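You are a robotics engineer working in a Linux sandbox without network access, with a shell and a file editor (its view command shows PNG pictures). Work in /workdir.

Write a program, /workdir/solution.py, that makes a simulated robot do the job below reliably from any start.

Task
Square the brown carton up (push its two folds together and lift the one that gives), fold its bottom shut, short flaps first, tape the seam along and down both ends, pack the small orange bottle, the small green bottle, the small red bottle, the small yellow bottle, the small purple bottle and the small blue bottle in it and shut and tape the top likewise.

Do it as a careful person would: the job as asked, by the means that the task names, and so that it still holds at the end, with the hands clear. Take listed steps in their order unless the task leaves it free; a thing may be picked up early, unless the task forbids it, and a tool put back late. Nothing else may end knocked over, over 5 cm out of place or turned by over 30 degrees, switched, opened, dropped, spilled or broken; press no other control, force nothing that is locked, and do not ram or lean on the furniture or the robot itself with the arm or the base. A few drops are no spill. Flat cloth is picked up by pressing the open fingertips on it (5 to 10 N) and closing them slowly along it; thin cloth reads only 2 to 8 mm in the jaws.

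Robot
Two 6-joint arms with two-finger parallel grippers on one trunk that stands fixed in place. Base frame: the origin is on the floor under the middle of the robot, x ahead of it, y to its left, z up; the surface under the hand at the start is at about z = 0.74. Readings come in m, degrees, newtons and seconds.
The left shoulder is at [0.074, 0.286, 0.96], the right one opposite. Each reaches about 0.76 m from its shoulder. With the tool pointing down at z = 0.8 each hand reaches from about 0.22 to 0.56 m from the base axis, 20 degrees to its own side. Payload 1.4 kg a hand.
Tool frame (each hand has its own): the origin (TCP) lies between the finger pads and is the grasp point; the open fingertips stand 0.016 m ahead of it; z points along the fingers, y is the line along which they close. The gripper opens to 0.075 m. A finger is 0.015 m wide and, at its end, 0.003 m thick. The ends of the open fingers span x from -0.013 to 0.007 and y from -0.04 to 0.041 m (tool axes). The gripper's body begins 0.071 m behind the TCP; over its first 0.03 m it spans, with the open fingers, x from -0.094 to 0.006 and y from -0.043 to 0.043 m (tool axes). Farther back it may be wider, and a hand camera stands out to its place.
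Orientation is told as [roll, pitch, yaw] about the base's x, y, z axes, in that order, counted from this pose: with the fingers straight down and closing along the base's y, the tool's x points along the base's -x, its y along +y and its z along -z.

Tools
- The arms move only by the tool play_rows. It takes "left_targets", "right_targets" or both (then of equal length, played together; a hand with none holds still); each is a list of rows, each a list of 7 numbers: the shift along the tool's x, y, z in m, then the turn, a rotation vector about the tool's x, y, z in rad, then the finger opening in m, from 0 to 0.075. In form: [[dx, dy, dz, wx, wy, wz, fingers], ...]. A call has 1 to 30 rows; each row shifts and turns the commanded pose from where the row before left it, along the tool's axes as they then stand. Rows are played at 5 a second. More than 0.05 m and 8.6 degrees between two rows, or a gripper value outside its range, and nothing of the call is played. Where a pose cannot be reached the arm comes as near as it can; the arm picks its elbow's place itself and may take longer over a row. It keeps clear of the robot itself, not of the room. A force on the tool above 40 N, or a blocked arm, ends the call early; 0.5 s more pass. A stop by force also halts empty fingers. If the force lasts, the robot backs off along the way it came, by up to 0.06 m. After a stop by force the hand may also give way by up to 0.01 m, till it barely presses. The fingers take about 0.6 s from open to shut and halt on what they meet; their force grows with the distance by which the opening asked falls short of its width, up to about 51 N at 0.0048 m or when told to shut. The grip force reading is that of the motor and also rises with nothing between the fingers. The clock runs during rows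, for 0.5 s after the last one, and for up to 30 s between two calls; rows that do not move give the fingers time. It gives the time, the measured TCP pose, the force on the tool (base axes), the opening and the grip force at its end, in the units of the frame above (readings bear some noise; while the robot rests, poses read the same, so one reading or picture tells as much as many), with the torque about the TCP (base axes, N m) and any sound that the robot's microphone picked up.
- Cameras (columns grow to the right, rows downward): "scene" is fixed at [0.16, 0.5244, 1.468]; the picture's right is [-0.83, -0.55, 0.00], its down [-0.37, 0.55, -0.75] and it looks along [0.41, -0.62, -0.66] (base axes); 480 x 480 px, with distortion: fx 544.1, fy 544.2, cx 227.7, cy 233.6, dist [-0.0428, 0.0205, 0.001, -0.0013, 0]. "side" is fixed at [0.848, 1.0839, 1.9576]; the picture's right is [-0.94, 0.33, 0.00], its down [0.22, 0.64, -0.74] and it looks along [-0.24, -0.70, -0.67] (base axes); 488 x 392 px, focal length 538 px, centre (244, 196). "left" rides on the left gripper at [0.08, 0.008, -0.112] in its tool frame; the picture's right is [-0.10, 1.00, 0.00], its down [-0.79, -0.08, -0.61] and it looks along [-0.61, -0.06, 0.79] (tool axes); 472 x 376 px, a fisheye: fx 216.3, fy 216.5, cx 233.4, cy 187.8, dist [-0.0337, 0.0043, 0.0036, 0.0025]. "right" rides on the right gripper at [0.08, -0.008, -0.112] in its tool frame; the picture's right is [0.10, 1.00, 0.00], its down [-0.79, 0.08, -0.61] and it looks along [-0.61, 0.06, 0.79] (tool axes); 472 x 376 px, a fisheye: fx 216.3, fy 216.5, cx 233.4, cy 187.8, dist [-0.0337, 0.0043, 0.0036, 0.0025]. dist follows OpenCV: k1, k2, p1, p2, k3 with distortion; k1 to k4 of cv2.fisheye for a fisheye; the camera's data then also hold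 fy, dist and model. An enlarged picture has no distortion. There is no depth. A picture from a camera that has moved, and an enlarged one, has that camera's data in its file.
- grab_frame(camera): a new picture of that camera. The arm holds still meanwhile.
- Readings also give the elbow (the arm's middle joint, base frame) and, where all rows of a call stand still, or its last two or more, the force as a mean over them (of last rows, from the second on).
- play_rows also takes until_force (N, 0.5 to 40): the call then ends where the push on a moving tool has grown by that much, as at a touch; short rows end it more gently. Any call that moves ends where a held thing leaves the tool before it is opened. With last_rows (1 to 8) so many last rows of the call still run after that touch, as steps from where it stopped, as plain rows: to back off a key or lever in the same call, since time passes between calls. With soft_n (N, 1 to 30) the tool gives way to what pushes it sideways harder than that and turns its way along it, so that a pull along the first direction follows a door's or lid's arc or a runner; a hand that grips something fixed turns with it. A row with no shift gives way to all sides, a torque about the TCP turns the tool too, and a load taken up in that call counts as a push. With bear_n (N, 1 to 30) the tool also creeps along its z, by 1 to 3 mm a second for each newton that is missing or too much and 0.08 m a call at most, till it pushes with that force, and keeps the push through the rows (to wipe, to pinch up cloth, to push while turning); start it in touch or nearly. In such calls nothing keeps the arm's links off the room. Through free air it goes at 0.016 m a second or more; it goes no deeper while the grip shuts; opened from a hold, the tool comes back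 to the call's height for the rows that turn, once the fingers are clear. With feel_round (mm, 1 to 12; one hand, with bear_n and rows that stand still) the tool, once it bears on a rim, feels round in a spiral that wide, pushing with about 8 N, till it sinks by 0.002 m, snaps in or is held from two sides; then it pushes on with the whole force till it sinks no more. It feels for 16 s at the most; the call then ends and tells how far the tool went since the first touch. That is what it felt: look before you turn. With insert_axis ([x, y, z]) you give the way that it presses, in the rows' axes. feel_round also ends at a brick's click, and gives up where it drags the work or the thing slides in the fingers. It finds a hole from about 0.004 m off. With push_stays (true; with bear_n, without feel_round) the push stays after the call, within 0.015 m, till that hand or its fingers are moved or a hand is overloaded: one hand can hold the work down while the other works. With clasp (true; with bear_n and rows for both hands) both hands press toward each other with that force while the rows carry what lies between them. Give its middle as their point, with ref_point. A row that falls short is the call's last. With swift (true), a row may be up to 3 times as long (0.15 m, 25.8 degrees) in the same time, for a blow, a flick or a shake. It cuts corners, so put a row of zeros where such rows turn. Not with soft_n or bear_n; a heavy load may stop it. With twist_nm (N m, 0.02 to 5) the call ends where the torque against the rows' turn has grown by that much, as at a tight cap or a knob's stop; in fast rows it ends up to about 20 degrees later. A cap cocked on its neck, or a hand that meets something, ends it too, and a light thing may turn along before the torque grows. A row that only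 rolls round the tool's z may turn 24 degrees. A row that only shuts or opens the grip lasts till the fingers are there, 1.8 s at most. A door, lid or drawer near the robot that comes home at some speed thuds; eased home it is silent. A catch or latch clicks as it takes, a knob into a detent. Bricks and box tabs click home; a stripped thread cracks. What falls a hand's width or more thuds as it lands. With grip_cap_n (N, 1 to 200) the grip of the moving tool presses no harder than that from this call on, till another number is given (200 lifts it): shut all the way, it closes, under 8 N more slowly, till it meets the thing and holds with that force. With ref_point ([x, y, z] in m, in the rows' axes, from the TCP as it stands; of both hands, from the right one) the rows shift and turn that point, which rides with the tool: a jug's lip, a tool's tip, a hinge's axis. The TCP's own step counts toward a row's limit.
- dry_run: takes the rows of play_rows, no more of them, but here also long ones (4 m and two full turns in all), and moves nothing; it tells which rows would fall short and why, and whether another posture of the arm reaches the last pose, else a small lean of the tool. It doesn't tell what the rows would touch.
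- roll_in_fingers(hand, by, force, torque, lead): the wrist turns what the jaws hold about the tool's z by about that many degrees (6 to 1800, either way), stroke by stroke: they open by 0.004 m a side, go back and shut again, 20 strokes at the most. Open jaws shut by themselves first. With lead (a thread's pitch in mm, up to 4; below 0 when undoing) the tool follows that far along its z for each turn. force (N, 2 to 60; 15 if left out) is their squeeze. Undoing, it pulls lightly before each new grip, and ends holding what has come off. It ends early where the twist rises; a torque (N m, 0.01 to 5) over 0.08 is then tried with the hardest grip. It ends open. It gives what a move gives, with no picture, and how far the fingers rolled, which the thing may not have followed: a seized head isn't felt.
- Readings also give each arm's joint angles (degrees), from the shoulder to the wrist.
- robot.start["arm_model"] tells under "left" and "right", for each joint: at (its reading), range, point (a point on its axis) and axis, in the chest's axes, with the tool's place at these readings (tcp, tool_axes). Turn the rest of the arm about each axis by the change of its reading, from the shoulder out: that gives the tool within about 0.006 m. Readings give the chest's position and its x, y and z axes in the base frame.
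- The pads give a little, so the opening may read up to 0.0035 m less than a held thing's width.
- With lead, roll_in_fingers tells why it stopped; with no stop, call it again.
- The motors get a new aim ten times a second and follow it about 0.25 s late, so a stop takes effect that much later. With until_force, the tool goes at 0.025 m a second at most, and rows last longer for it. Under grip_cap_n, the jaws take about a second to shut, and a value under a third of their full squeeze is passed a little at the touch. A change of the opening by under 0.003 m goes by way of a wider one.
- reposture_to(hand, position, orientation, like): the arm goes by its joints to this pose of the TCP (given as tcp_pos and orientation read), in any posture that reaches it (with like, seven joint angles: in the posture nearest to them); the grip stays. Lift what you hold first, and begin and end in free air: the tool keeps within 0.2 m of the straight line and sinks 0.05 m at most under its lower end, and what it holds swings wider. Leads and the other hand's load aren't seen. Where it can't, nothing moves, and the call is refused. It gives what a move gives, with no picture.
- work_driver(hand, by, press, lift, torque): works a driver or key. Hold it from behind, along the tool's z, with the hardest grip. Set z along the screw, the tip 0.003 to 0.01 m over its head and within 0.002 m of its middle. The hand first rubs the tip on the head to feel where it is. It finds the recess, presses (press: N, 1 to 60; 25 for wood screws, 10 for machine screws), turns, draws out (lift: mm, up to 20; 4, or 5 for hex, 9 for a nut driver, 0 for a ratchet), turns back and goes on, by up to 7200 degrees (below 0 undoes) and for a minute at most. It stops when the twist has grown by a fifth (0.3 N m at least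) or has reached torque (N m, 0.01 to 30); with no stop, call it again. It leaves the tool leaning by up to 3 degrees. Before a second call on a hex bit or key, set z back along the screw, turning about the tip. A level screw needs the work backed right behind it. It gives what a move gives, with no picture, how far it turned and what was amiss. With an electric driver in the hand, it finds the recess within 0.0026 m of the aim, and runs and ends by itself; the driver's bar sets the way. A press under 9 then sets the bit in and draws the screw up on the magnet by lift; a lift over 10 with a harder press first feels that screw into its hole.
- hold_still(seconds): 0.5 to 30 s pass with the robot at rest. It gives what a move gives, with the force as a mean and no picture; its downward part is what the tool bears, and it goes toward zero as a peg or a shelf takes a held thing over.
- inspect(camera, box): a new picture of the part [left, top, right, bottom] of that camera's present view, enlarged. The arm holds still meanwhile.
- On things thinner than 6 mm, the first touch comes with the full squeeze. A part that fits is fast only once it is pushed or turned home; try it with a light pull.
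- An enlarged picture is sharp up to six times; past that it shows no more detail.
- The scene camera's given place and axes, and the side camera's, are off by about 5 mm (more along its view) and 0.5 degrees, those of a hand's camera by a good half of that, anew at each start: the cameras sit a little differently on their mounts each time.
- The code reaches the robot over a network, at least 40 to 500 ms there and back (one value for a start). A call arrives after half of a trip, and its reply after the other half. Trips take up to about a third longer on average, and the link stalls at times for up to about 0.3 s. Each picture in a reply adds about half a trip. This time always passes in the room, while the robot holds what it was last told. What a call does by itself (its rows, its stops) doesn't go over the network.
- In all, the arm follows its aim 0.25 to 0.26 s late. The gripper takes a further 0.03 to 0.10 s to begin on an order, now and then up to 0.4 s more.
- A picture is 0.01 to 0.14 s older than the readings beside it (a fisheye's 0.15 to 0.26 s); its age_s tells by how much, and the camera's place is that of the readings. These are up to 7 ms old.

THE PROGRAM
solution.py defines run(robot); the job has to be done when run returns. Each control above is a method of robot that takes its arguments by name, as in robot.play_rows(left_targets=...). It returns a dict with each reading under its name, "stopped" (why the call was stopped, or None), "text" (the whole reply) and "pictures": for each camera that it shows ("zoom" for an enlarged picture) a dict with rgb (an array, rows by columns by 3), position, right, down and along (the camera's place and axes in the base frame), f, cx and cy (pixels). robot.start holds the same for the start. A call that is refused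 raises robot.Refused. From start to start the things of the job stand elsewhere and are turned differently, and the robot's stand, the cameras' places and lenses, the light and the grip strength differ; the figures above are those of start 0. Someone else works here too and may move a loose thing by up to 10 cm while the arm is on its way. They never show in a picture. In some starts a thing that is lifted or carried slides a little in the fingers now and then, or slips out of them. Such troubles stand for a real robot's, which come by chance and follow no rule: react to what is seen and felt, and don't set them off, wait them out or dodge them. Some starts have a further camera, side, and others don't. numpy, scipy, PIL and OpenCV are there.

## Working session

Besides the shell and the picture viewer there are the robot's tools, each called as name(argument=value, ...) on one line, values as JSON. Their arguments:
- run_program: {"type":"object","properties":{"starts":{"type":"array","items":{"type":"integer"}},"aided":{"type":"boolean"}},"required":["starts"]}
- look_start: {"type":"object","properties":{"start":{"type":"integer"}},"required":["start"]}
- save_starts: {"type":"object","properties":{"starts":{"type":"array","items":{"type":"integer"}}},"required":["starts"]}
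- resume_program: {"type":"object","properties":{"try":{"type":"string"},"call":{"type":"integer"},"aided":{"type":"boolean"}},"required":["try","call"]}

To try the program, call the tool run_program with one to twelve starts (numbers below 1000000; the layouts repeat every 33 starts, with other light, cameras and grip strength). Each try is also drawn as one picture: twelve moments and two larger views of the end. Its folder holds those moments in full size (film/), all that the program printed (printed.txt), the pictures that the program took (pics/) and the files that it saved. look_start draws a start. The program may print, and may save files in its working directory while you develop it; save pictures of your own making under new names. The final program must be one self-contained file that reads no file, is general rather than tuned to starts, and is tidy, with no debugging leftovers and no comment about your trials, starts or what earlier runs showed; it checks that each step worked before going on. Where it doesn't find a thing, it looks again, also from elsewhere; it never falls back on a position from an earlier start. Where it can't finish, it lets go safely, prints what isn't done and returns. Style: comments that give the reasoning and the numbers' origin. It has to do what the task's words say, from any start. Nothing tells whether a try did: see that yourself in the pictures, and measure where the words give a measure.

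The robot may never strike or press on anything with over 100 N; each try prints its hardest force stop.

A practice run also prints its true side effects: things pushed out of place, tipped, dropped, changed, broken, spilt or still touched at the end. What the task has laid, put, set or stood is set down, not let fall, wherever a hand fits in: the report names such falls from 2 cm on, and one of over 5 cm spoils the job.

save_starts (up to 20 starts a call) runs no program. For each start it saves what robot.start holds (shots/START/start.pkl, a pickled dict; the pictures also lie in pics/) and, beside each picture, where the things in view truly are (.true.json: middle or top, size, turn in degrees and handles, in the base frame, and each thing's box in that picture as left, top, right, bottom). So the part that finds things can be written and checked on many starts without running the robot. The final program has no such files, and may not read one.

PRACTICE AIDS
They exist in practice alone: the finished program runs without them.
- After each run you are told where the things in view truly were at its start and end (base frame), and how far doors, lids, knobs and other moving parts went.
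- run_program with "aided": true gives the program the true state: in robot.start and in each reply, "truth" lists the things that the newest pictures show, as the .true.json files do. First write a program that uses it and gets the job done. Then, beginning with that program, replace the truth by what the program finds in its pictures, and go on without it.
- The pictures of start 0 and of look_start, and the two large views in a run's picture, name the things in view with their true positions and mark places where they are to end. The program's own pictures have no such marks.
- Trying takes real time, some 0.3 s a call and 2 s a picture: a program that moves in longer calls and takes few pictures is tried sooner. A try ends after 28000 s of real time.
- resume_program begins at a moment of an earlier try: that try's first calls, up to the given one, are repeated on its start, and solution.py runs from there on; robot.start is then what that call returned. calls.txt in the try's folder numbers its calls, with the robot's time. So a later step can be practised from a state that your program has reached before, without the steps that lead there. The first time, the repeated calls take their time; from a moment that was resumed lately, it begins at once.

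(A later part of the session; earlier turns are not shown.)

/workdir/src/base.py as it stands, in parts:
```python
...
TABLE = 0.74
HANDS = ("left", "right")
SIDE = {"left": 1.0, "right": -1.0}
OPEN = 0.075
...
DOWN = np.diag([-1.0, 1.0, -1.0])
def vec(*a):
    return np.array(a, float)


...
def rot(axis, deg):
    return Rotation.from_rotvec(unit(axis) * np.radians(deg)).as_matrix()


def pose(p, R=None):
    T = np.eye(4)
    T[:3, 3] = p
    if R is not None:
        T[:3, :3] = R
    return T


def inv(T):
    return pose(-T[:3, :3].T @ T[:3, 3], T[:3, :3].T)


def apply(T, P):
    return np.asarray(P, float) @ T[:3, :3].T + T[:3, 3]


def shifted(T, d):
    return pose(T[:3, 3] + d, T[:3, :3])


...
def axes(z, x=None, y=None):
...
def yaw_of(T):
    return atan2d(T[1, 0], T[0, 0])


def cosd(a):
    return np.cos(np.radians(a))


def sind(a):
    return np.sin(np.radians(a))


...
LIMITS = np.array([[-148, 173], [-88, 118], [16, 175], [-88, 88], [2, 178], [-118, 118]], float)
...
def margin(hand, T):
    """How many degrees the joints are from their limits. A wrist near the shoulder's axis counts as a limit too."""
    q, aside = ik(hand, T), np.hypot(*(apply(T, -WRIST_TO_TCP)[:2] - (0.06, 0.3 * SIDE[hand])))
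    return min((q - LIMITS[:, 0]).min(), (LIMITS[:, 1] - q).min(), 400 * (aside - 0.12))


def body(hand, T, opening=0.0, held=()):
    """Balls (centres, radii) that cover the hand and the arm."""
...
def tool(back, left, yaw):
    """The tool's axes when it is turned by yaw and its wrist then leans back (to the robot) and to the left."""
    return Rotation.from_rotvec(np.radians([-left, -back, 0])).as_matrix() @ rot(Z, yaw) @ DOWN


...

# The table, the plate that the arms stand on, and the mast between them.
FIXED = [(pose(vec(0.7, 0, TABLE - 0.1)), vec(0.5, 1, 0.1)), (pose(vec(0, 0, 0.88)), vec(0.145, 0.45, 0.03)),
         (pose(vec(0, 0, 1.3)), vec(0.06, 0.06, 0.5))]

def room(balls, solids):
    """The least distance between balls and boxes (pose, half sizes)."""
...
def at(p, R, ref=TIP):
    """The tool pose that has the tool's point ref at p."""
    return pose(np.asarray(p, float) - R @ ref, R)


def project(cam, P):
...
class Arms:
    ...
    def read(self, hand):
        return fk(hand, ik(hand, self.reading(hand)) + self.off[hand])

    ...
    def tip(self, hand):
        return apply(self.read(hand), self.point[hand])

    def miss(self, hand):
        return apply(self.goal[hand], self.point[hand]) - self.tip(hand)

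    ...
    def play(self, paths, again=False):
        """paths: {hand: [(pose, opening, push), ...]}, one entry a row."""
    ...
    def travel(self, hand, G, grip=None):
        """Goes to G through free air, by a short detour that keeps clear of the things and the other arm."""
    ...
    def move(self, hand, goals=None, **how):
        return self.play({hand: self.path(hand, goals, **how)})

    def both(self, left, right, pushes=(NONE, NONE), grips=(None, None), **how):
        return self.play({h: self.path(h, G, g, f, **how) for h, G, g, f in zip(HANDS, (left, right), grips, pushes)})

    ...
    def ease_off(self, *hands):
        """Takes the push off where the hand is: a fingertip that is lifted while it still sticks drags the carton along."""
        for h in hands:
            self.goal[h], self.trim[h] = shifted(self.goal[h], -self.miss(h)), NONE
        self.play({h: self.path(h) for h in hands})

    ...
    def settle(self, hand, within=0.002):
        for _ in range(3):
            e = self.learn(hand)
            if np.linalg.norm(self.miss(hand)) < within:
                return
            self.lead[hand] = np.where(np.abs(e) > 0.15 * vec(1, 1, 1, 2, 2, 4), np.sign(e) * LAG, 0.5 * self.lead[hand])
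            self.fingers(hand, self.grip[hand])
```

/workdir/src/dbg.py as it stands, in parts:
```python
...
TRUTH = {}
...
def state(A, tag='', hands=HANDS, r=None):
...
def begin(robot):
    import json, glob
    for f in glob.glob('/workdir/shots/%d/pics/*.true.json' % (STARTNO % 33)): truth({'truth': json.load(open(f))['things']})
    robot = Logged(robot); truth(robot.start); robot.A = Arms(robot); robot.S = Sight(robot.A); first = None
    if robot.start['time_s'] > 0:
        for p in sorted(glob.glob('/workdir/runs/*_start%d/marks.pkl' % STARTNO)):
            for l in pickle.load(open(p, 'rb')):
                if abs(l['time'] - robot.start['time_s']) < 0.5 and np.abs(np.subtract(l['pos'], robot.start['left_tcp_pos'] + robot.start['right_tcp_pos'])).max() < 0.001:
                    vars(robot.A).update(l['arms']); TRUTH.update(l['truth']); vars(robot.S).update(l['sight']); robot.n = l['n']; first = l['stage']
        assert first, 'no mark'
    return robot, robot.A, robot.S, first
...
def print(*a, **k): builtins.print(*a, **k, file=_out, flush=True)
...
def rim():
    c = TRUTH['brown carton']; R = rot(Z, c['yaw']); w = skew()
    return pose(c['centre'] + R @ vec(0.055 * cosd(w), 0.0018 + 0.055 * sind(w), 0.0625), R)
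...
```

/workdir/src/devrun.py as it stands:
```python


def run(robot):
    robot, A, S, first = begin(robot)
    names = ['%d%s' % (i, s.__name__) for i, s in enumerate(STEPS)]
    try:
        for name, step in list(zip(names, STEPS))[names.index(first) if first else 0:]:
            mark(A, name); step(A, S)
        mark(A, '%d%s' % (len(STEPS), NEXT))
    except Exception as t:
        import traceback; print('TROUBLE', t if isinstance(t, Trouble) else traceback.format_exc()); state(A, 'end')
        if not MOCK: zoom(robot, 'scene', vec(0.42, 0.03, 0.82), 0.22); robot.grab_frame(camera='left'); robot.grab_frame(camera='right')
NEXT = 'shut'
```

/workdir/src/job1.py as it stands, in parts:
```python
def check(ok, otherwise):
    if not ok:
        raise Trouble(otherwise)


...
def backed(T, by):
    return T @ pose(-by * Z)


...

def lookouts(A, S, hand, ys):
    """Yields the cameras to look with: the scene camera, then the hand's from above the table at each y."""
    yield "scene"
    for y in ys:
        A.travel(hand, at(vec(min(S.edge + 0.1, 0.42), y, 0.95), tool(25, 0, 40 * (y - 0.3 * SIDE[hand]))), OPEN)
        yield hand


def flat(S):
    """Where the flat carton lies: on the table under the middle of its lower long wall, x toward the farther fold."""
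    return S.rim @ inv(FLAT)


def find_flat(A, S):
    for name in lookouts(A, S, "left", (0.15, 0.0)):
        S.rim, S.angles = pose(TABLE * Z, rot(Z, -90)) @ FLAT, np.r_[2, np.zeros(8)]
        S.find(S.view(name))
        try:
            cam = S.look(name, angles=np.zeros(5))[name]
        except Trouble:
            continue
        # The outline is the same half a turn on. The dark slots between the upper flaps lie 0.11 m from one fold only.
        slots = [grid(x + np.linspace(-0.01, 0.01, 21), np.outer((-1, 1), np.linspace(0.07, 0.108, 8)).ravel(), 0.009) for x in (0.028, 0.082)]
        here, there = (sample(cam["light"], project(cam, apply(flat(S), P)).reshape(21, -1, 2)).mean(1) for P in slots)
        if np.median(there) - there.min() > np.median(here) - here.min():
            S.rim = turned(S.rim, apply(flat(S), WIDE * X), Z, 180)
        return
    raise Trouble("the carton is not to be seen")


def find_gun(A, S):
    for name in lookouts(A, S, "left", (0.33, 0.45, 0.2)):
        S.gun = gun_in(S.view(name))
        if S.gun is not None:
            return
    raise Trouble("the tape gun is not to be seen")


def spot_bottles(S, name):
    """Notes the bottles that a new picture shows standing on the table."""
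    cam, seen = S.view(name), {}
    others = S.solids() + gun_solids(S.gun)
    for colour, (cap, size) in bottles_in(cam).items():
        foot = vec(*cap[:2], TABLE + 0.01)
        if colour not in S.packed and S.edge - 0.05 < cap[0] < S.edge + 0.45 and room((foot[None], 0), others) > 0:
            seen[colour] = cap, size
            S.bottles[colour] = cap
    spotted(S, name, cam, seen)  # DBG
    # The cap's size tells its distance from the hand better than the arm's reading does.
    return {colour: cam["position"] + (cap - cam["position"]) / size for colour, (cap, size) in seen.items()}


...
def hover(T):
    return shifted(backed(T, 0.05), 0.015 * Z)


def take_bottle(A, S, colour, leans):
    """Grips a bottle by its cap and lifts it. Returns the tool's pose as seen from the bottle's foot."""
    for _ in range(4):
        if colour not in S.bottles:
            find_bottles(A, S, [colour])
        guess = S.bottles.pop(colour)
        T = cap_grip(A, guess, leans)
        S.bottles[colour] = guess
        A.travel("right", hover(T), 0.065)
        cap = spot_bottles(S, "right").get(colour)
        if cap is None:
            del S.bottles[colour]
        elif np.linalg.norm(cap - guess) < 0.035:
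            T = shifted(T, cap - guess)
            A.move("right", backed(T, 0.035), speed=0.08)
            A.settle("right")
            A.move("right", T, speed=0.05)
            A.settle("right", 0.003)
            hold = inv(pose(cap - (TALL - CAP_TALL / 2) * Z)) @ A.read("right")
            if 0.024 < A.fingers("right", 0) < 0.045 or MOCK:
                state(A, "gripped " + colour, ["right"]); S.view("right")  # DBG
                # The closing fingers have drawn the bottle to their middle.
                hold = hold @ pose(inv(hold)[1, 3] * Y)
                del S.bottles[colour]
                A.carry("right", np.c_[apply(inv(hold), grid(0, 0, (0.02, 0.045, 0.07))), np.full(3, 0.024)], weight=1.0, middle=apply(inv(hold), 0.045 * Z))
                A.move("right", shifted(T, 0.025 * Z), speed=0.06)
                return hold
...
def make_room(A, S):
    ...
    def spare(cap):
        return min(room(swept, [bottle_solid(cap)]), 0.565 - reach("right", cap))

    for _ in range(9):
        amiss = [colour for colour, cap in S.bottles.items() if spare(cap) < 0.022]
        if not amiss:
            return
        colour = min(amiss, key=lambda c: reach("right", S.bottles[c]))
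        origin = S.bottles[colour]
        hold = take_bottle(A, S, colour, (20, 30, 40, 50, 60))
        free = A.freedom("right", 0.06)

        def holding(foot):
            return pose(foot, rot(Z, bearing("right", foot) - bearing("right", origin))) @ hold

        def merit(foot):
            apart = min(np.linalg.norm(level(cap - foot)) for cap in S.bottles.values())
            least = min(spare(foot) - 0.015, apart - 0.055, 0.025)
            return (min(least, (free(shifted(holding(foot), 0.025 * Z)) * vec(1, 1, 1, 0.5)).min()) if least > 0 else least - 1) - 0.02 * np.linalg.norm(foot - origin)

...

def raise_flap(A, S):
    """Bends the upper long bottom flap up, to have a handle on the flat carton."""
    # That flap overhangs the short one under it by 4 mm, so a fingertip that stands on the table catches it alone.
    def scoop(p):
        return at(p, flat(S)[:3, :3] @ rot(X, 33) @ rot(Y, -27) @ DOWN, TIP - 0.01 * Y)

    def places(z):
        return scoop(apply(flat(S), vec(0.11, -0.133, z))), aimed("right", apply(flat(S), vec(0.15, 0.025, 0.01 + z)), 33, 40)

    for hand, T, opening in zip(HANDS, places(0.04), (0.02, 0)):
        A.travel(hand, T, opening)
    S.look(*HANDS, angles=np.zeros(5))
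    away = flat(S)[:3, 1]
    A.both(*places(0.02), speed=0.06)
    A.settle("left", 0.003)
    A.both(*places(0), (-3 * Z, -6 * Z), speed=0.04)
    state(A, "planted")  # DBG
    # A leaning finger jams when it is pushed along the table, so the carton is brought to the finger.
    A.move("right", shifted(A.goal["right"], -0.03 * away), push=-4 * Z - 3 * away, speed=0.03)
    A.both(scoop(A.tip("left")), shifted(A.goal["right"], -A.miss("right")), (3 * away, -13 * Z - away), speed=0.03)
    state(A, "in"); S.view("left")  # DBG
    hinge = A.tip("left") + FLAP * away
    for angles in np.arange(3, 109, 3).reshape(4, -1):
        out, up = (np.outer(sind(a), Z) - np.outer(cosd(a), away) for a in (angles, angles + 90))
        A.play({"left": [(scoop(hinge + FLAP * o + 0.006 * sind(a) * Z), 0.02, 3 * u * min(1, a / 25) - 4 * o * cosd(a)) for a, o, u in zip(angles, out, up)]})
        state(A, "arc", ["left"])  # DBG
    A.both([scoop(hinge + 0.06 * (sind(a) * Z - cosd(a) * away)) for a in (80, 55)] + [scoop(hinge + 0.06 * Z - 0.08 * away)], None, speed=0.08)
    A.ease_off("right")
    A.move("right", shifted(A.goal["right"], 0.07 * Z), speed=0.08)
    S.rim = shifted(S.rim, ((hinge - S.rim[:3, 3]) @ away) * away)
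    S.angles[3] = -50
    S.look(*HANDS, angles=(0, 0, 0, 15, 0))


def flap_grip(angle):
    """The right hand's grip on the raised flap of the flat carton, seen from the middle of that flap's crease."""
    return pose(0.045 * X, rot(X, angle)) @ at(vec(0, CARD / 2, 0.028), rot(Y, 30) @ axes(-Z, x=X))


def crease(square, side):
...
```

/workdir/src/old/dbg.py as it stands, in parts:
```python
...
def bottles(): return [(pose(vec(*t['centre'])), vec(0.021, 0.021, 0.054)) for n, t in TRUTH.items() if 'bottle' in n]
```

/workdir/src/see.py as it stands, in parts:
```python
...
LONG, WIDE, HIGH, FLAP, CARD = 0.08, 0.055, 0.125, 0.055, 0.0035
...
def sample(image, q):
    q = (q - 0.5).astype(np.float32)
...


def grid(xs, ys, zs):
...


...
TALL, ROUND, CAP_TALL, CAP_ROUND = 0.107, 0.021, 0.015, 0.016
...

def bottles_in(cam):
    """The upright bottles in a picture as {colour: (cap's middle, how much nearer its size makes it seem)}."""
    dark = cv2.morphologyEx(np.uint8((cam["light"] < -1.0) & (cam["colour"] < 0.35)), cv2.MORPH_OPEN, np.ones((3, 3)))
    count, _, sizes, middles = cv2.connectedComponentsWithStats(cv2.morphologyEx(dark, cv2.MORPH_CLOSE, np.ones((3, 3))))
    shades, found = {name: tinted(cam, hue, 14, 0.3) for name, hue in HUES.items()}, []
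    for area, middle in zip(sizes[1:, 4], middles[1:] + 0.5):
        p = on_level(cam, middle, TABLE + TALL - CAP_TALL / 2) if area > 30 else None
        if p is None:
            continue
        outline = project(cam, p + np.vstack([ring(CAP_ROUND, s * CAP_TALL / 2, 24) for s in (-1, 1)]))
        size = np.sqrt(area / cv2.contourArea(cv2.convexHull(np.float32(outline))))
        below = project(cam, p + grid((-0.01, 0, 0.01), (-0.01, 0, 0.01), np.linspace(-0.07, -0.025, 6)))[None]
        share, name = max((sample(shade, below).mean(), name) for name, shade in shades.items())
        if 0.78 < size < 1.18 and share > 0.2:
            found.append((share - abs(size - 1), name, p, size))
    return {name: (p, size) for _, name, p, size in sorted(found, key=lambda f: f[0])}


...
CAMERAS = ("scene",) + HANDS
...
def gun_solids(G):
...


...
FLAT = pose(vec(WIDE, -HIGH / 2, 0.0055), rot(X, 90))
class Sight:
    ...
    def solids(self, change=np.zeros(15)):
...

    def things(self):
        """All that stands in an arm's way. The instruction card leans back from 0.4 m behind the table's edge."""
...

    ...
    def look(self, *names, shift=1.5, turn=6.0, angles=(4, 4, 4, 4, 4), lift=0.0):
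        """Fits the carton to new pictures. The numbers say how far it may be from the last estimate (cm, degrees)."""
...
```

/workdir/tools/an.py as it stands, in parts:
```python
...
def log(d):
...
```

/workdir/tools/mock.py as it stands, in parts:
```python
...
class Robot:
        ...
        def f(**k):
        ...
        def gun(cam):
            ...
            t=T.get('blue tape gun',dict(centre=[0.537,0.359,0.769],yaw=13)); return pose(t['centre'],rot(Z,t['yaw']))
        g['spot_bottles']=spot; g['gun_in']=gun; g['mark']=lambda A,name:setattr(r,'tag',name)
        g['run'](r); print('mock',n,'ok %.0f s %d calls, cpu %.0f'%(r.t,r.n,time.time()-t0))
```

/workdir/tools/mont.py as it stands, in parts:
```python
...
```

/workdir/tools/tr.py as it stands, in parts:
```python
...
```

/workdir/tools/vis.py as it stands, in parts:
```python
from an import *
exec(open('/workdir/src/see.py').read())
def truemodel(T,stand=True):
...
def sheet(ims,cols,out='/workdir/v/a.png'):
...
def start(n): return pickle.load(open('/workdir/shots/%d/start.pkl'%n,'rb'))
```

```bash
cd /workdir; R=runs/043_start; python3 tools/mont.py v/a.png 4 400 ${R}0/pics/013_right.png ${R}0/pics/017_right.png ${R}0/L057_left.png ${R}0/pics/077_left.png ${R}0/pics/000_side.png ${R}0/pics/009_scene.png ${R}22/pics/111_scene.png ${R}22/pics/122_right.png; ls runs/043_start7/film; grep -B1 -A12 "spot#88" runs/043_start22/out.txt | cut -c1-100 | head -3; grep "spot" runs/043_start22/out.txt | cut -c1-150
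```

```text
00_0s.png
01_13s.png
02_13s.png
03_14s.png
04_25s.png
05_40s.png
06_51s.png
07_63s.png
08_74s.png
09_94s.png
10_106s.png
11_113s.png
down #84 | r e(-4 1 6; 0 1 -0) F(0.8 -0.1 10.6) w31.6 | C [0.332, 0.123, 0.742] y-118 t0 W2
  spot#88 right o(13 2; 1.04) r(5 1; 0.99)
  spot#90 right
  spot#10 scene g(15 10; 0.91) b(15 11; 0.96) o(13 9; 0.95) p(14 12; 0.97) y(15 10; 0.93) r(13 10; 0.95)
  spot#13 right b(32 19; 1.08) g(6 13; 1.04) r(55 35; 1.12)
   spot green [ 0.253 -0.141  0.84 ] [ 0.287 -0.24   0.74 ] 0.018
  spot#25 right y(243 89; 0.88) r(39 21; 0.98) b(27 11; 0.99) g(9 -0; 1.01) p(38 -0; 1.09)
  spot#27 right b(7 3; 1.01) p(13 -2; 1.06) y(1 1; 0.96) r(14 10; 1.03)
   spot blue [ 0.415 -0.204  0.84 ] [ 0.422 -0.24   0.74 ] 0.019
  spot#40 right p(14 -5; 1.07) b(9 0; 1.04) y(1 -3; 0.94)
  spot#42 right y(9 14; 1.02) b(20 8; 1.08) p(22 1; 1.09)
   spot yellow [ 0.348 -0.122  0.84 ] [ 0.347 -0.27   0.74 ] 0.017
  spot#53 right g(4 -4; 0.99) b(19 2; 1.05) y(9 -2; 1.02)
  spot#55 right b(-56 504; 1.07) r(8 9; 1.01)
   spot red [ 0.472 -0.159  0.84 ] [ 0.512 -0.21   0.74 ] 0.019
  spot#66 right p(6 -3; 1.03) o(9 12; 1.02) r(11 2; 1.04)
  spot#68 right o(10 15; 1.05) r(10 7; 1.02)
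   spot orange [ 0.542 -0.058  0.84 ] [ 0.557 -0.27   0.74 ] 0.016
  spot#88 right o(13 2; 1.04) r(5 1; 0.99)
  spot#90 right
  spot#91 scene b(14 12; 0.98) g(16 12; 0.93) p(14 12; 0.98) y(14 11; 0.94) r(13 9; 0.95)
  spot#93 right p(13 -6; 1.07) b(9 -0; 1.04) r(24 5; 1.05)
   spot blue [0.349 0.26  0.84 ] [ 0.422 -0.24   0.74 ] 0.011
```

View /workdir/v/a.png

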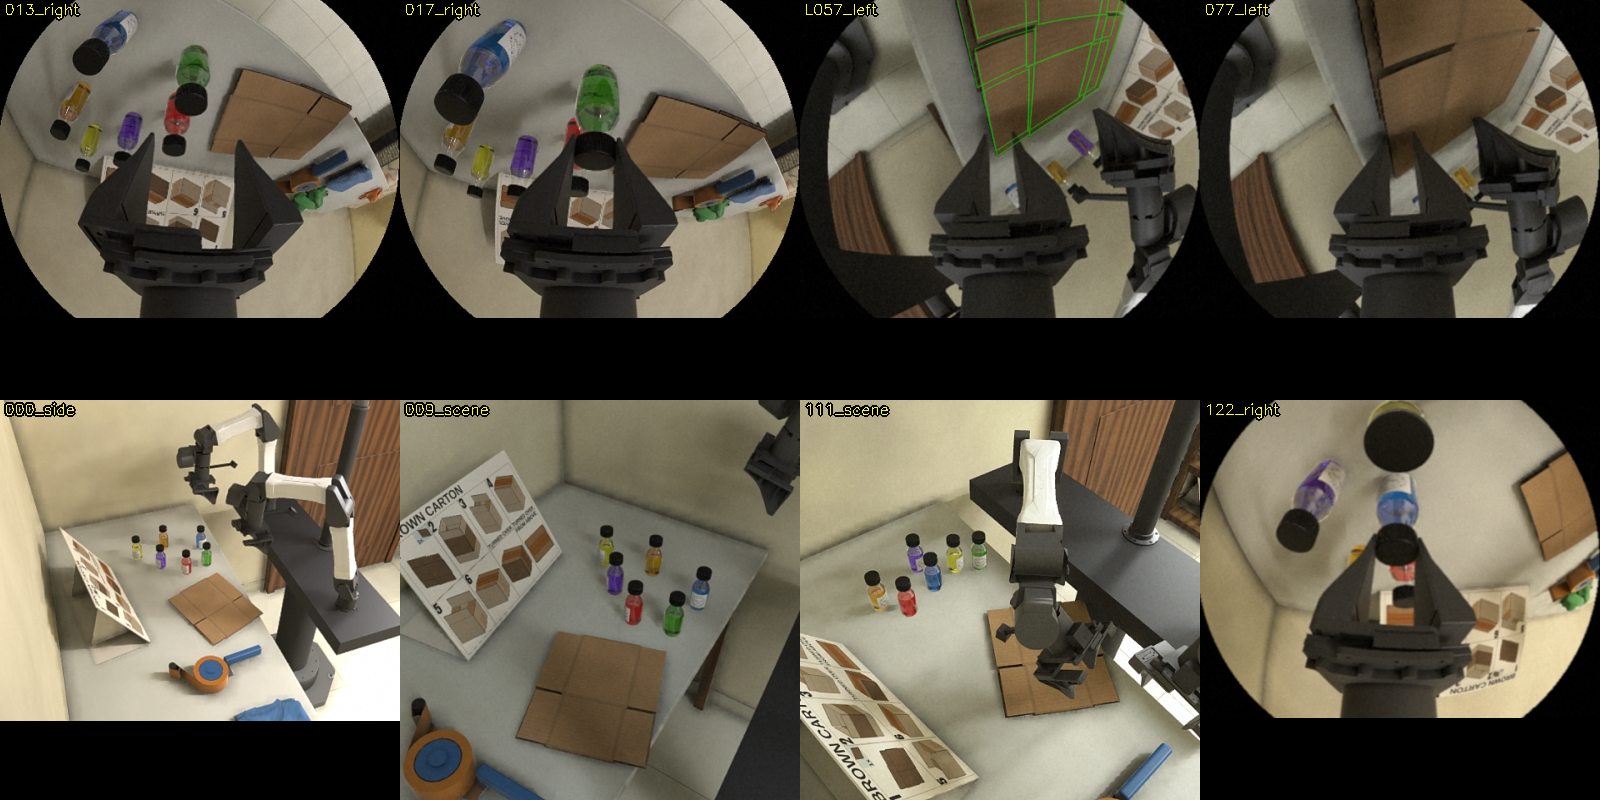

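```bash
cd /workdir/tools; cat > b.py <<'E'
from vis import *
a=cv2.imread('../runs/043_start0/pics/077_left.png')[110:230,170:290]; b=cv2.imread('../runs/043_start0/pics/069_left.png')[110:230,170:290]
c=cv2.imread('../runs/043_start0/pics/017_right.png')[70:230,150:310]; d=cv2.imread('../runs/043_start22/pics/122_right.png')[70:230,150:310]
sheet([cv2.resize(np.uint8(255*(i/255)**.6),(400,400),interpolation=cv2.INTER_CUBIC) for i in (b,a,c,d)],4)
for l in log('../runs/043_start0'):
    if 58<=l['n']<=64: print(l['n'],[(t['name'][13:],t['now']) for t in l['reply'].get('truth',[]) if 'bottom' in t['name']])
E
python3 b.py; cat ../runs/017_start26/out.txt | cut -c1-170 | head -12; ls ../runs | grep -E "01[5-8]"
```

```text
58 [('back bottom flap', 0.0), ('right bottom flap', 0.0), ('front bottom flap', 0.1), ('left bottom flap', 0.0)]
59 [('back bottom flap', 0.0), ('right bottom flap', 0.1), ('front bottom flap', 0.1), ('left bottom flap', 0.0)]
60 [('back bottom flap', 0.0), ('right bottom flap', 0.1), ('front bottom flap', 0.1), ('left bottom flap', 0.0)]
61 [('back bottom flap', 0.0), ('right bottom flap', 0.1), ('front bottom flap', 0.1), ('left bottom flap', 0.0)]
62 [('back bottom flap', 0.0), ('right bottom flap', 0.1), ('front bottom flap', 0.1), ('left bottom flap', 0.0)]
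63 [('back bottom flap', -0.1), ('right bottom flap', 0.1), ('front bottom flap', 0.1), ('left bottom flap', 0.0)]
64 [('back bottom flap', -0.1), ('right bottom flap', 0.1), ('front bottom flap', 0.1), ('left bottom flap', 0.0)]
down #6 | l e(-5 6 7; 1 0 -0) F(-7.5 2.2 17.1) w0.0 | r e(7 6 29; 1 -2 -0) F(-1.5 0.3 17.1) w0.0 | C [0.453, 0.131, 0.742] y-90 t0 lw2
dragged #7 | l e(-5 6 7; 1 0 -0) F(-7.9 2.0 17.1) w0.0 | r e(11 1 5; 0 -2 -1) F(6.2 0.5 4.4) w0.0 | C [0.445, 0.129, 0.745] y-92 t2 lw2
in #8 | l e(1 1 3; 1 -1 0) F(-1.9 -1.9 1.1) w0.0 | r e(-0 -3 -4; -1 0 0) F(0.2 -0.3 12.0) w0.0 | C [0.445, 0.129, 0.745] y-92 t2 lw2
a10 #9 | l e(1 -0 -4; -0 0 0) F(-3.8 0.1 -2.7) w0.0 | C [0.445, 0.129, 0.745] y-92 t2 bB-5 lw2
a20 #10 | l e(0 0 -7; 0 1 0) F(-3.4 -0.5 -5.0) w0.0 | C [0.446, 0.129, 0.745] y-92 t2 bB-13 lw2
a35 #11 | l e(-2 2 -10; 0 1 0) F(-4.2 -0.8 -4.6) w0.0 | C [0.448, 0.13, 0.745] y-93 t2 bB-21 fT1 lw2
a50 #12 | l e(-7 3 -13; 1 2 -0) F(-4.1 -0.5 -4.9) w0.0 | C [0.45, 0.13, 0.745] y-93 t2 bB-31 fT1 lw2
a70 #13 | l e(-13 7 -17; 2 4 -1) F(-5.6 0.1 -3.0) w0.0 | C [0.455, 0.131, 0.745] y-95 t2 bB-43 fT1 lw2
a90 #14 | l e(-17 6 -10; 2 4 -0) F(-8.1 2.7 4.1) w0.0 | C [0.456, 0.131, 0.745] y-95 t2 bB-62 fT1 lw2
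a105 #15 | l e(-9 5 -3; 1 2 -0) F(-5.7 1.7 0.8) w0.0 | C [0.456, 0.131, 0.745] y-95 t2 bB-88 fT1 lw2
off #17 | C [0.456, 0.131, 0.745] y-95 t2 bB-44 fT1 lw2
later #18 | C [0.456, 0.131, 0.742] y-95 t0 bB-44 fT1 lw2
015_start104
016_start104
017_start26
018_start26
```

View /workdir/v/a.png

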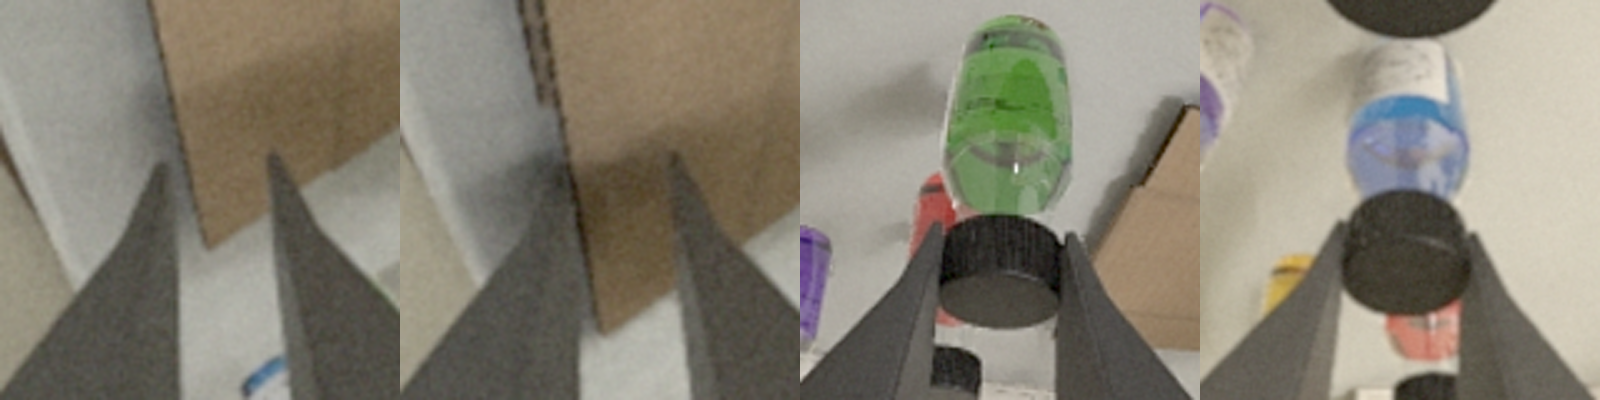

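```bash
cd /workdir/tools; cat > b.py <<'E'
from vis import *
ims=[]
for n in range(33):
    s=start(n); c=s['pictures']['scene']; xs=np.arange(.85,.15,-.005); ys=np.arange(-.2,-.85,-.005)
    im=sample(c['rgb'],project(c,grid(xs,ys,TABLE)).reshape(len(xs),len(ys),2))[:,:,::-1].copy()
    for y in (-.4,-.5,-.6,-.7): im[:8,int((-.2-y)/.005)]=(0,0,255); im[-8:,int((-.2-y)/.005)]=(0,0,255)
    cv2.putText(im,str(n),(2,135),0,.45,(0,255,0),1); ims.append(im)
    T=things(n); print(n,'%.2f'%min(t['centre'][1] for k,t in T.items() if 'bottle' in k),'%.2f'%s['right_tcp_pos'][1],T.get('leaflet',{}).get('centre'),end=' | ' if n%3<2 else '\n')
sheet(ims,11)
E
python3 b.py; python3 tr.py 043_start7 68 69 r 'small purple bottle'
```

```text
0 -0.32 -0.28 None | 1 -0.42 -0.27 None | 2 -0.43 -0.53 None
3 -0.31 -0.26 None | 4 -0.37 -0.26 None | 5 -0.32 -0.23 None
6 -0.40 -0.27 None | 7 -0.23 -0.11 None | 8 -0.36 -0.26 None
9 -0.40 -0.28 None | 10 -0.39 -0.30 None | 11 -0.33 -0.25 None
12 -0.36 -0.24 None | 13 -0.35 -0.53 None | 14 -0.46 -0.35 None
15 -0.36 -0.24 None | 16 -0.47 -0.39 None | 17 -0.28 -0.23 None
18 -0.26 -0.47 None | 19 -0.25 -0.17 None | 20 -0.31 -0.17 None
21 -0.28 -0.17 None | 22 -0.33 -0.21 None | 23 -0.30 -0.27 None
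24 -0.34 -0.17 None | 25 -0.32 -0.49 None | 26 -0.30 -0.25 None
27 -0.30 -0.26 None | 28 -0.34 -0.28 None | 29 -0.34 -0.50 None
30 -0.25 -0.14 None | 31 -0.23 -0.21 None | 32 -0.30 -0.12 None
68 107.8 [0.582, -0.114, 0.81] 99.0 2 | [ 0.59  -0.106  0.849] [-0.8, -0.4, -2.3] w32
69 112.5 [0.547, -0.435, 0.899] 67.0 7 | [ 0.557 -0.447  0.937] [0.8, 0.7, -1.1] w32
```

View /workdir/v/a.png

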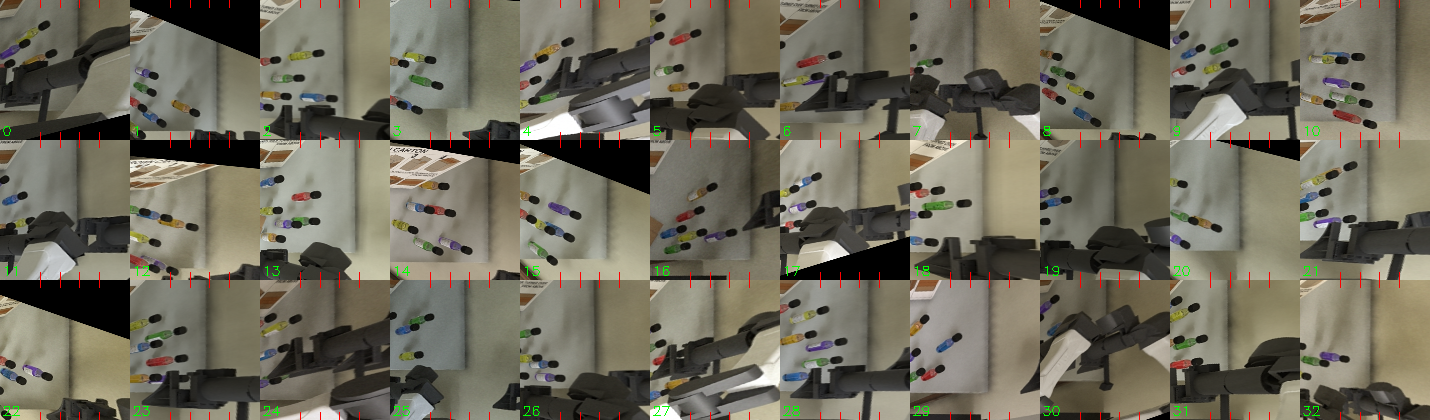

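```bash
cd /workdir
python3 - <<'E'
s=open('src/base.py').read()
s=s.replace('''    return min((q - LIMITS[:, 0]).min(), (LIMITS[:, 1] - q).min(), 400 * (aside - 0.12))''','''    bend = q[2] - LIMITS[2, 0]
    return min((q - LIMITS[:, 0]).min(), (LIMITS[:, 1] - q).min(), 400 * (aside - 0.12), max(bend, 0) ** 2 / 45)''')
s=s.replace('''# The table, the plate that the arms stand on, and the mast between them.''','''# The table, the plate that the arms stand on, the mast between them, and the side on which the table stands against a wall.''')
s=s.replace('''vec(0.06, 0.06, 0.5))]''','''vec(0.06, 0.06, 0.5)), (pose(vec(0.5, -0.7, 1)), vec(1, 0.2, 1))]''')
open('src/base.py','w').write(s)
s=open('src/see.py').read()
s=s.replace('''def bottles_in(cam):
    """The upright bottles in a picture as {colour: (cap's middle, how much nearer its size makes it seem)}."""''','''def bottles_in(cam):
    """The upright bottles in a picture, the likeliest last, as (colour, cap's middle, how much nearer its size makes it seem)."""''')
s=s.replace('''        if 0.78 < size < 1.18 and share > 0.2:''','''        around = np.median(sample(cam["light"], (middle + 1.5 * (outline - middle))[None]))
        if 0.78 < size < 1.18 and share > 0.2 and around > -0.6:''')
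s=s.replace('''    return {name: (p, size) for _, name, p, size in sorted(found, key=lambda f: f[0])}''','''    return [f[1:] for f in sorted(found, key=lambda f: f[0])]''')
open('src/see.py','w').write(s)
s=open('src/job1.py').read()
a=s.index('def lookouts'); b=s.index('def flat(')
s=s[:a]+'''def overlook(A, S, hand, y):
    A.travel(hand, at(vec(min(S.edge + 0.12, 0.44), y, 0.93), tool(20, 0, 100 * (y - 0.3 * SIDE[hand]))), OPEN)


def lookouts(A, S, hand, ys):
    """Yields the cameras to look with: the hand's, the scene camera, then the hand's from above the table at each y."""
    yield from (hand, "scene")
    for y in ys:
        overlook(A, S, hand, y)
        yield hand


'''+s[b:]
s=s.replace('''    for name in lookouts(A, S, "left", (0.15, 0.0)):
        S.rim,''','''    for name in ("scene", "left"):
        if name in HANDS:
            overlook(A, S, name, 0.1)
        S.rim,''')
s=s.replace('''    others = S.solids() + gun_solids(S.gun)
    for colour, (cap, size) in bottles_in(cam).items():
        foot = vec(*cap[:2], TABLE + 0.01)
        if colour not in S.packed and S.edge - 0.05 < cap[0] < S.edge + 0.45 and room((foot[None], 0), others) > 0:
''','''    for colour, cap, size in bottles_in(cam):
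        near = name == "scene" or np.linalg.norm(cap - cam["position"]) < 0.42
        if near and colour not in S.packed and S.edge - 0.05 < cap[0] < S.edge + 0.45 and room((cap[None] - 0.07 * Z, 0), gun_solids(S.gun)) > 0.015:
''')
s=s.replace('''    find_flat(A, S)
    find_gun(A, S)
''','''    find_flat(A, S)
    overlook(A, S, "left", 0.27)
    overlook(A, S, "right", -0.15)
    S.look(*CAMERAS, angles=np.zeros(5))
    find_gun(A, S)
    print("   gun", (S.gun[:3, 3] - TRUTH["blue tape gun"]["centre"]).round(3), round(yaw_of(S.gun) - TRUTH["blue tape gun"]["yaw"])) if "blue tape gun" in TRUTH else 0  # DBG
''')
s=s.replace('''    for _ in range(4):
        if colour not in S.bottles:''','''    for again in range(6):
        if colour not in S.bottles:''')
s=s.replace('''A.travel("right", hover(T), 0.065)
        cap =''','''A.travel("right", backed(hover(T), 0.03 * (again % 2)), 0.07)
        cap =''')
s=s.replace('''            hold = inv(pose(cap - (TALL - CAP_TALL / 2) * Z)) @ A.read("right")''','''            hold = inv(pose(vec(*cap[:2], TABLE))) @ A.read("right")''')
s=s.replace('''        origin = S.bottles[colour]
        hold = take_bottle(A, S, colour, (20, 30, 40, 50, 60))
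        free =''','''        hold = take_bottle(A, S, colour, (20, 30, 40, 50, 60))
        origin = A.tip("right")
        free =''')
a=s.index('def raise_flap'); b=s.index('def flap_grip')
s=s[:a]+'''def raise_flap(A, S):
    """Bends the upper long bottom flap up, to have a handle on the flat carton."""
    # That flap overhangs the short one under it by 4 mm, so a fingertip that stands on the table catches it alone.
    def scoop(p):
        return at(p, flat(S)[:3, :3] @ rot(X, 28) @ rot(Y, -15) @ DOWN)

    def places(z):
        pin = at(vec(0.128, 0.022, 0.01 + z), rot(X, 10) @ rot(Y, 30) @ axes(-Z, x=-Y))
        return scoop(apply(flat(S), vec(0.125, -0.133, z + 0.003))), flat(S) @ pin

    for hand, T in zip(HANDS, places(0.04)):
        A.travel(hand, T, 0)
    S.look(*HANDS, angles=np.zeros(5))
    away = flat(S)[:3, 1]
    A.both(*places(0.02), speed=0.06)
    for hand in HANDS:
        A.settle(hand, 0.003)
    A.both(*places(0), (-2 * Z, -6 * Z), speed=0.04)
    state(A, "planted")  # DBG
    # A leaning finger jams when it is pushed along the table, so the carton is brought to the finger.
    A.move("right", shifted(A.goal["right"], -0.03 * away), push=-4 * Z - 3 * away, speed=0.03)
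    A.both(scoop(A.tip("left")), shifted(A.goal["right"], -A.miss("right")), (4 * away, -13 * Z - away), speed=0.03)
    state(A, "in")  # DBG
    hinge = A.tip("left") + FLAP * away
    for angles in (np.arange(0, 16, 1), np.arange(16, 35, 2), np.arange(35, 75, 3), np.arange(75, 118, 3)):
        out, up = (np.outer(sind(a), Z) - np.outer(cosd(a), away) for a in (angles, angles + 90))
        A.play({"left": [(scoop(hinge + FLAP * o + 0.006 * sind(a) * Z), 0, 3.5 * u * min(1, a / 25) - 4.5 * o * cosd(a)) for a, o, u in zip(angles, out, up)]})
        state(A, "arc", ["left"])  # DBG
    A.robot.hold_still(seconds=5)
    A.move("left", [scoop(hinge + 0.06 * (sind(a) * Z - cosd(a) * away)) for a in (80, 55)] + [scoop(hinge + 0.06 * Z - 0.08 * away)], speed=0.08)
    A.ease_off("right")
    A.move("right", shifted(A.goal["right"], 0.07 * Z), speed=0.08)
    S.rim = shifted(S.rim, ((hinge - S.rim[:3, 3]) @ away + 0.01) * away)
    S.angles[3] = -50
    S.look(*HANDS, angles=(0, 0, 0, 15, 0))
    check(S.angles[3] < -35, "the flap has not come up")


'''+s[b:]
open('src/job1.py','w').write(s)
E
tools/mk base.py see.py dbg.py job1.py devrun.py; cd tools; sed -i "s/g\['spot_bottles'\]=spot;/g['overlook']=(lambda f: lambda A,S,h,y:(f(A,S,h,y),setattr(S,'gun',S.gun if S.gun is not None else gun(0))))(g['overlook']); g['spot_bottles']=spot;/" mock.py; python3 mock.py 0 7 | grep -v spot; cat > b.py <<'E'
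from q import *
for x in (.44,.46,.5,.55):
  K=pose((x,.13,.74),rot(Z,-88))@FLAT
  for inp in (30,45):
    o=''
    for fa in (40,45,50,55,60):
        T=K@pose((.1,.002,0),rot(X,-fa))@at(vec(0,.002,.028),rot(Y,inp)@axes(-Z,x=X)); U=T@pose(-.06*Z)
        o+=' | %d: %3.0f %3.0f %3.0f %3.0f'%(fa,margin('right',T),margin('right',U),1000*room(body('right',T,.04),FIXED[1:]),1000*room(body('right',U,.04),FIXED[1:]))
    print(x,inp,o)
E
python3 b.py
```

```text
   parted 46 11
   parted 69 9
   parted 71 4
mock 0 ok 204 s 90 calls, cpu 25
   limit right [ 22.  83. -14.  63.  65.  22.]
   limit right [ 22.  84. -11.  62.  65.  22.]
   limit right [22. 86. -8. 60. 65. 22.]
   limit right [22. 87.  8. 59. 65. 22.]
   parted 96 1
   parted 101 6
mock 7 ok 275 s 122 calls, cpu 30
0.44 30  | 40:  25  13  11  11 | 45:  27  16  29  31 | 50:  30  20  49  53 | 55:  33  25  70  76 | 60:  37  30  91  91
0.44 45  | 40:   9   5  14  -8 | 45:  19   9  27  15 | 50:  24  13  43  39 | 55:  27  17  61  62 | 60:  30  22  80  86
0.46 30  | 40:  28  16  27  18 | 45:  30  19  45  43 | 50:  33  23  65  68 | 55:  37  28  85  93 | 60:  41  34 106 111
0.46 45  | 40:  13  10  32   6 | 45:  23  13  45  28 | 50:  28  17  61  52 | 55:  31  21  79  76 | 60:  35  26  98 100
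0.5 30  | 40:  34  22  62  40 | 45:  38  26  79  65 | 50:  41  30  98  91 | 55:  45  36 119 118 | 60:  49  41 127 140
0.5 45  | 40:  20  18  69  40 | 45:  30  21  82  61 | 50:  36  25  98  84 | 55:  40  30 116 108 | 60:  43  35 125 133
0.55 30  | 40:  40  31 108  79 | 45:  48  35 117 103 | 50:  51  40 119 129 | 55:  54  46 120 136 | 60:  55  52 120 135
0.55 45  | 40:  30  28 109  86 | 45:  39  32 113 107 | 50:  47  37 116 129 | 55:  51  42 117 132 | 60:  52  47 118 132
```

```bash
cd /workdir; sed -i 's/rot(X, 10) @ rot(Y, 30) @ axes(-Z, x=-Y))/rot(X, np.interp(flat(S)[0, 3], (0.46, 0.56), (10, 28))) @ rot(Y, 30) @ axes(-Z, x=-Y))/' src/job1.py; tools/mk base.py see.py dbg.py job1.py devrun.py; cd tools; python3 mock.py 7 | grep -v spot
```

```text
   parted 98 6
   parted 99 5
   parted 100 3
   parted 101 9
   parted 103 1
mock 7 ok 270 s 122 calls, cpu 29
```

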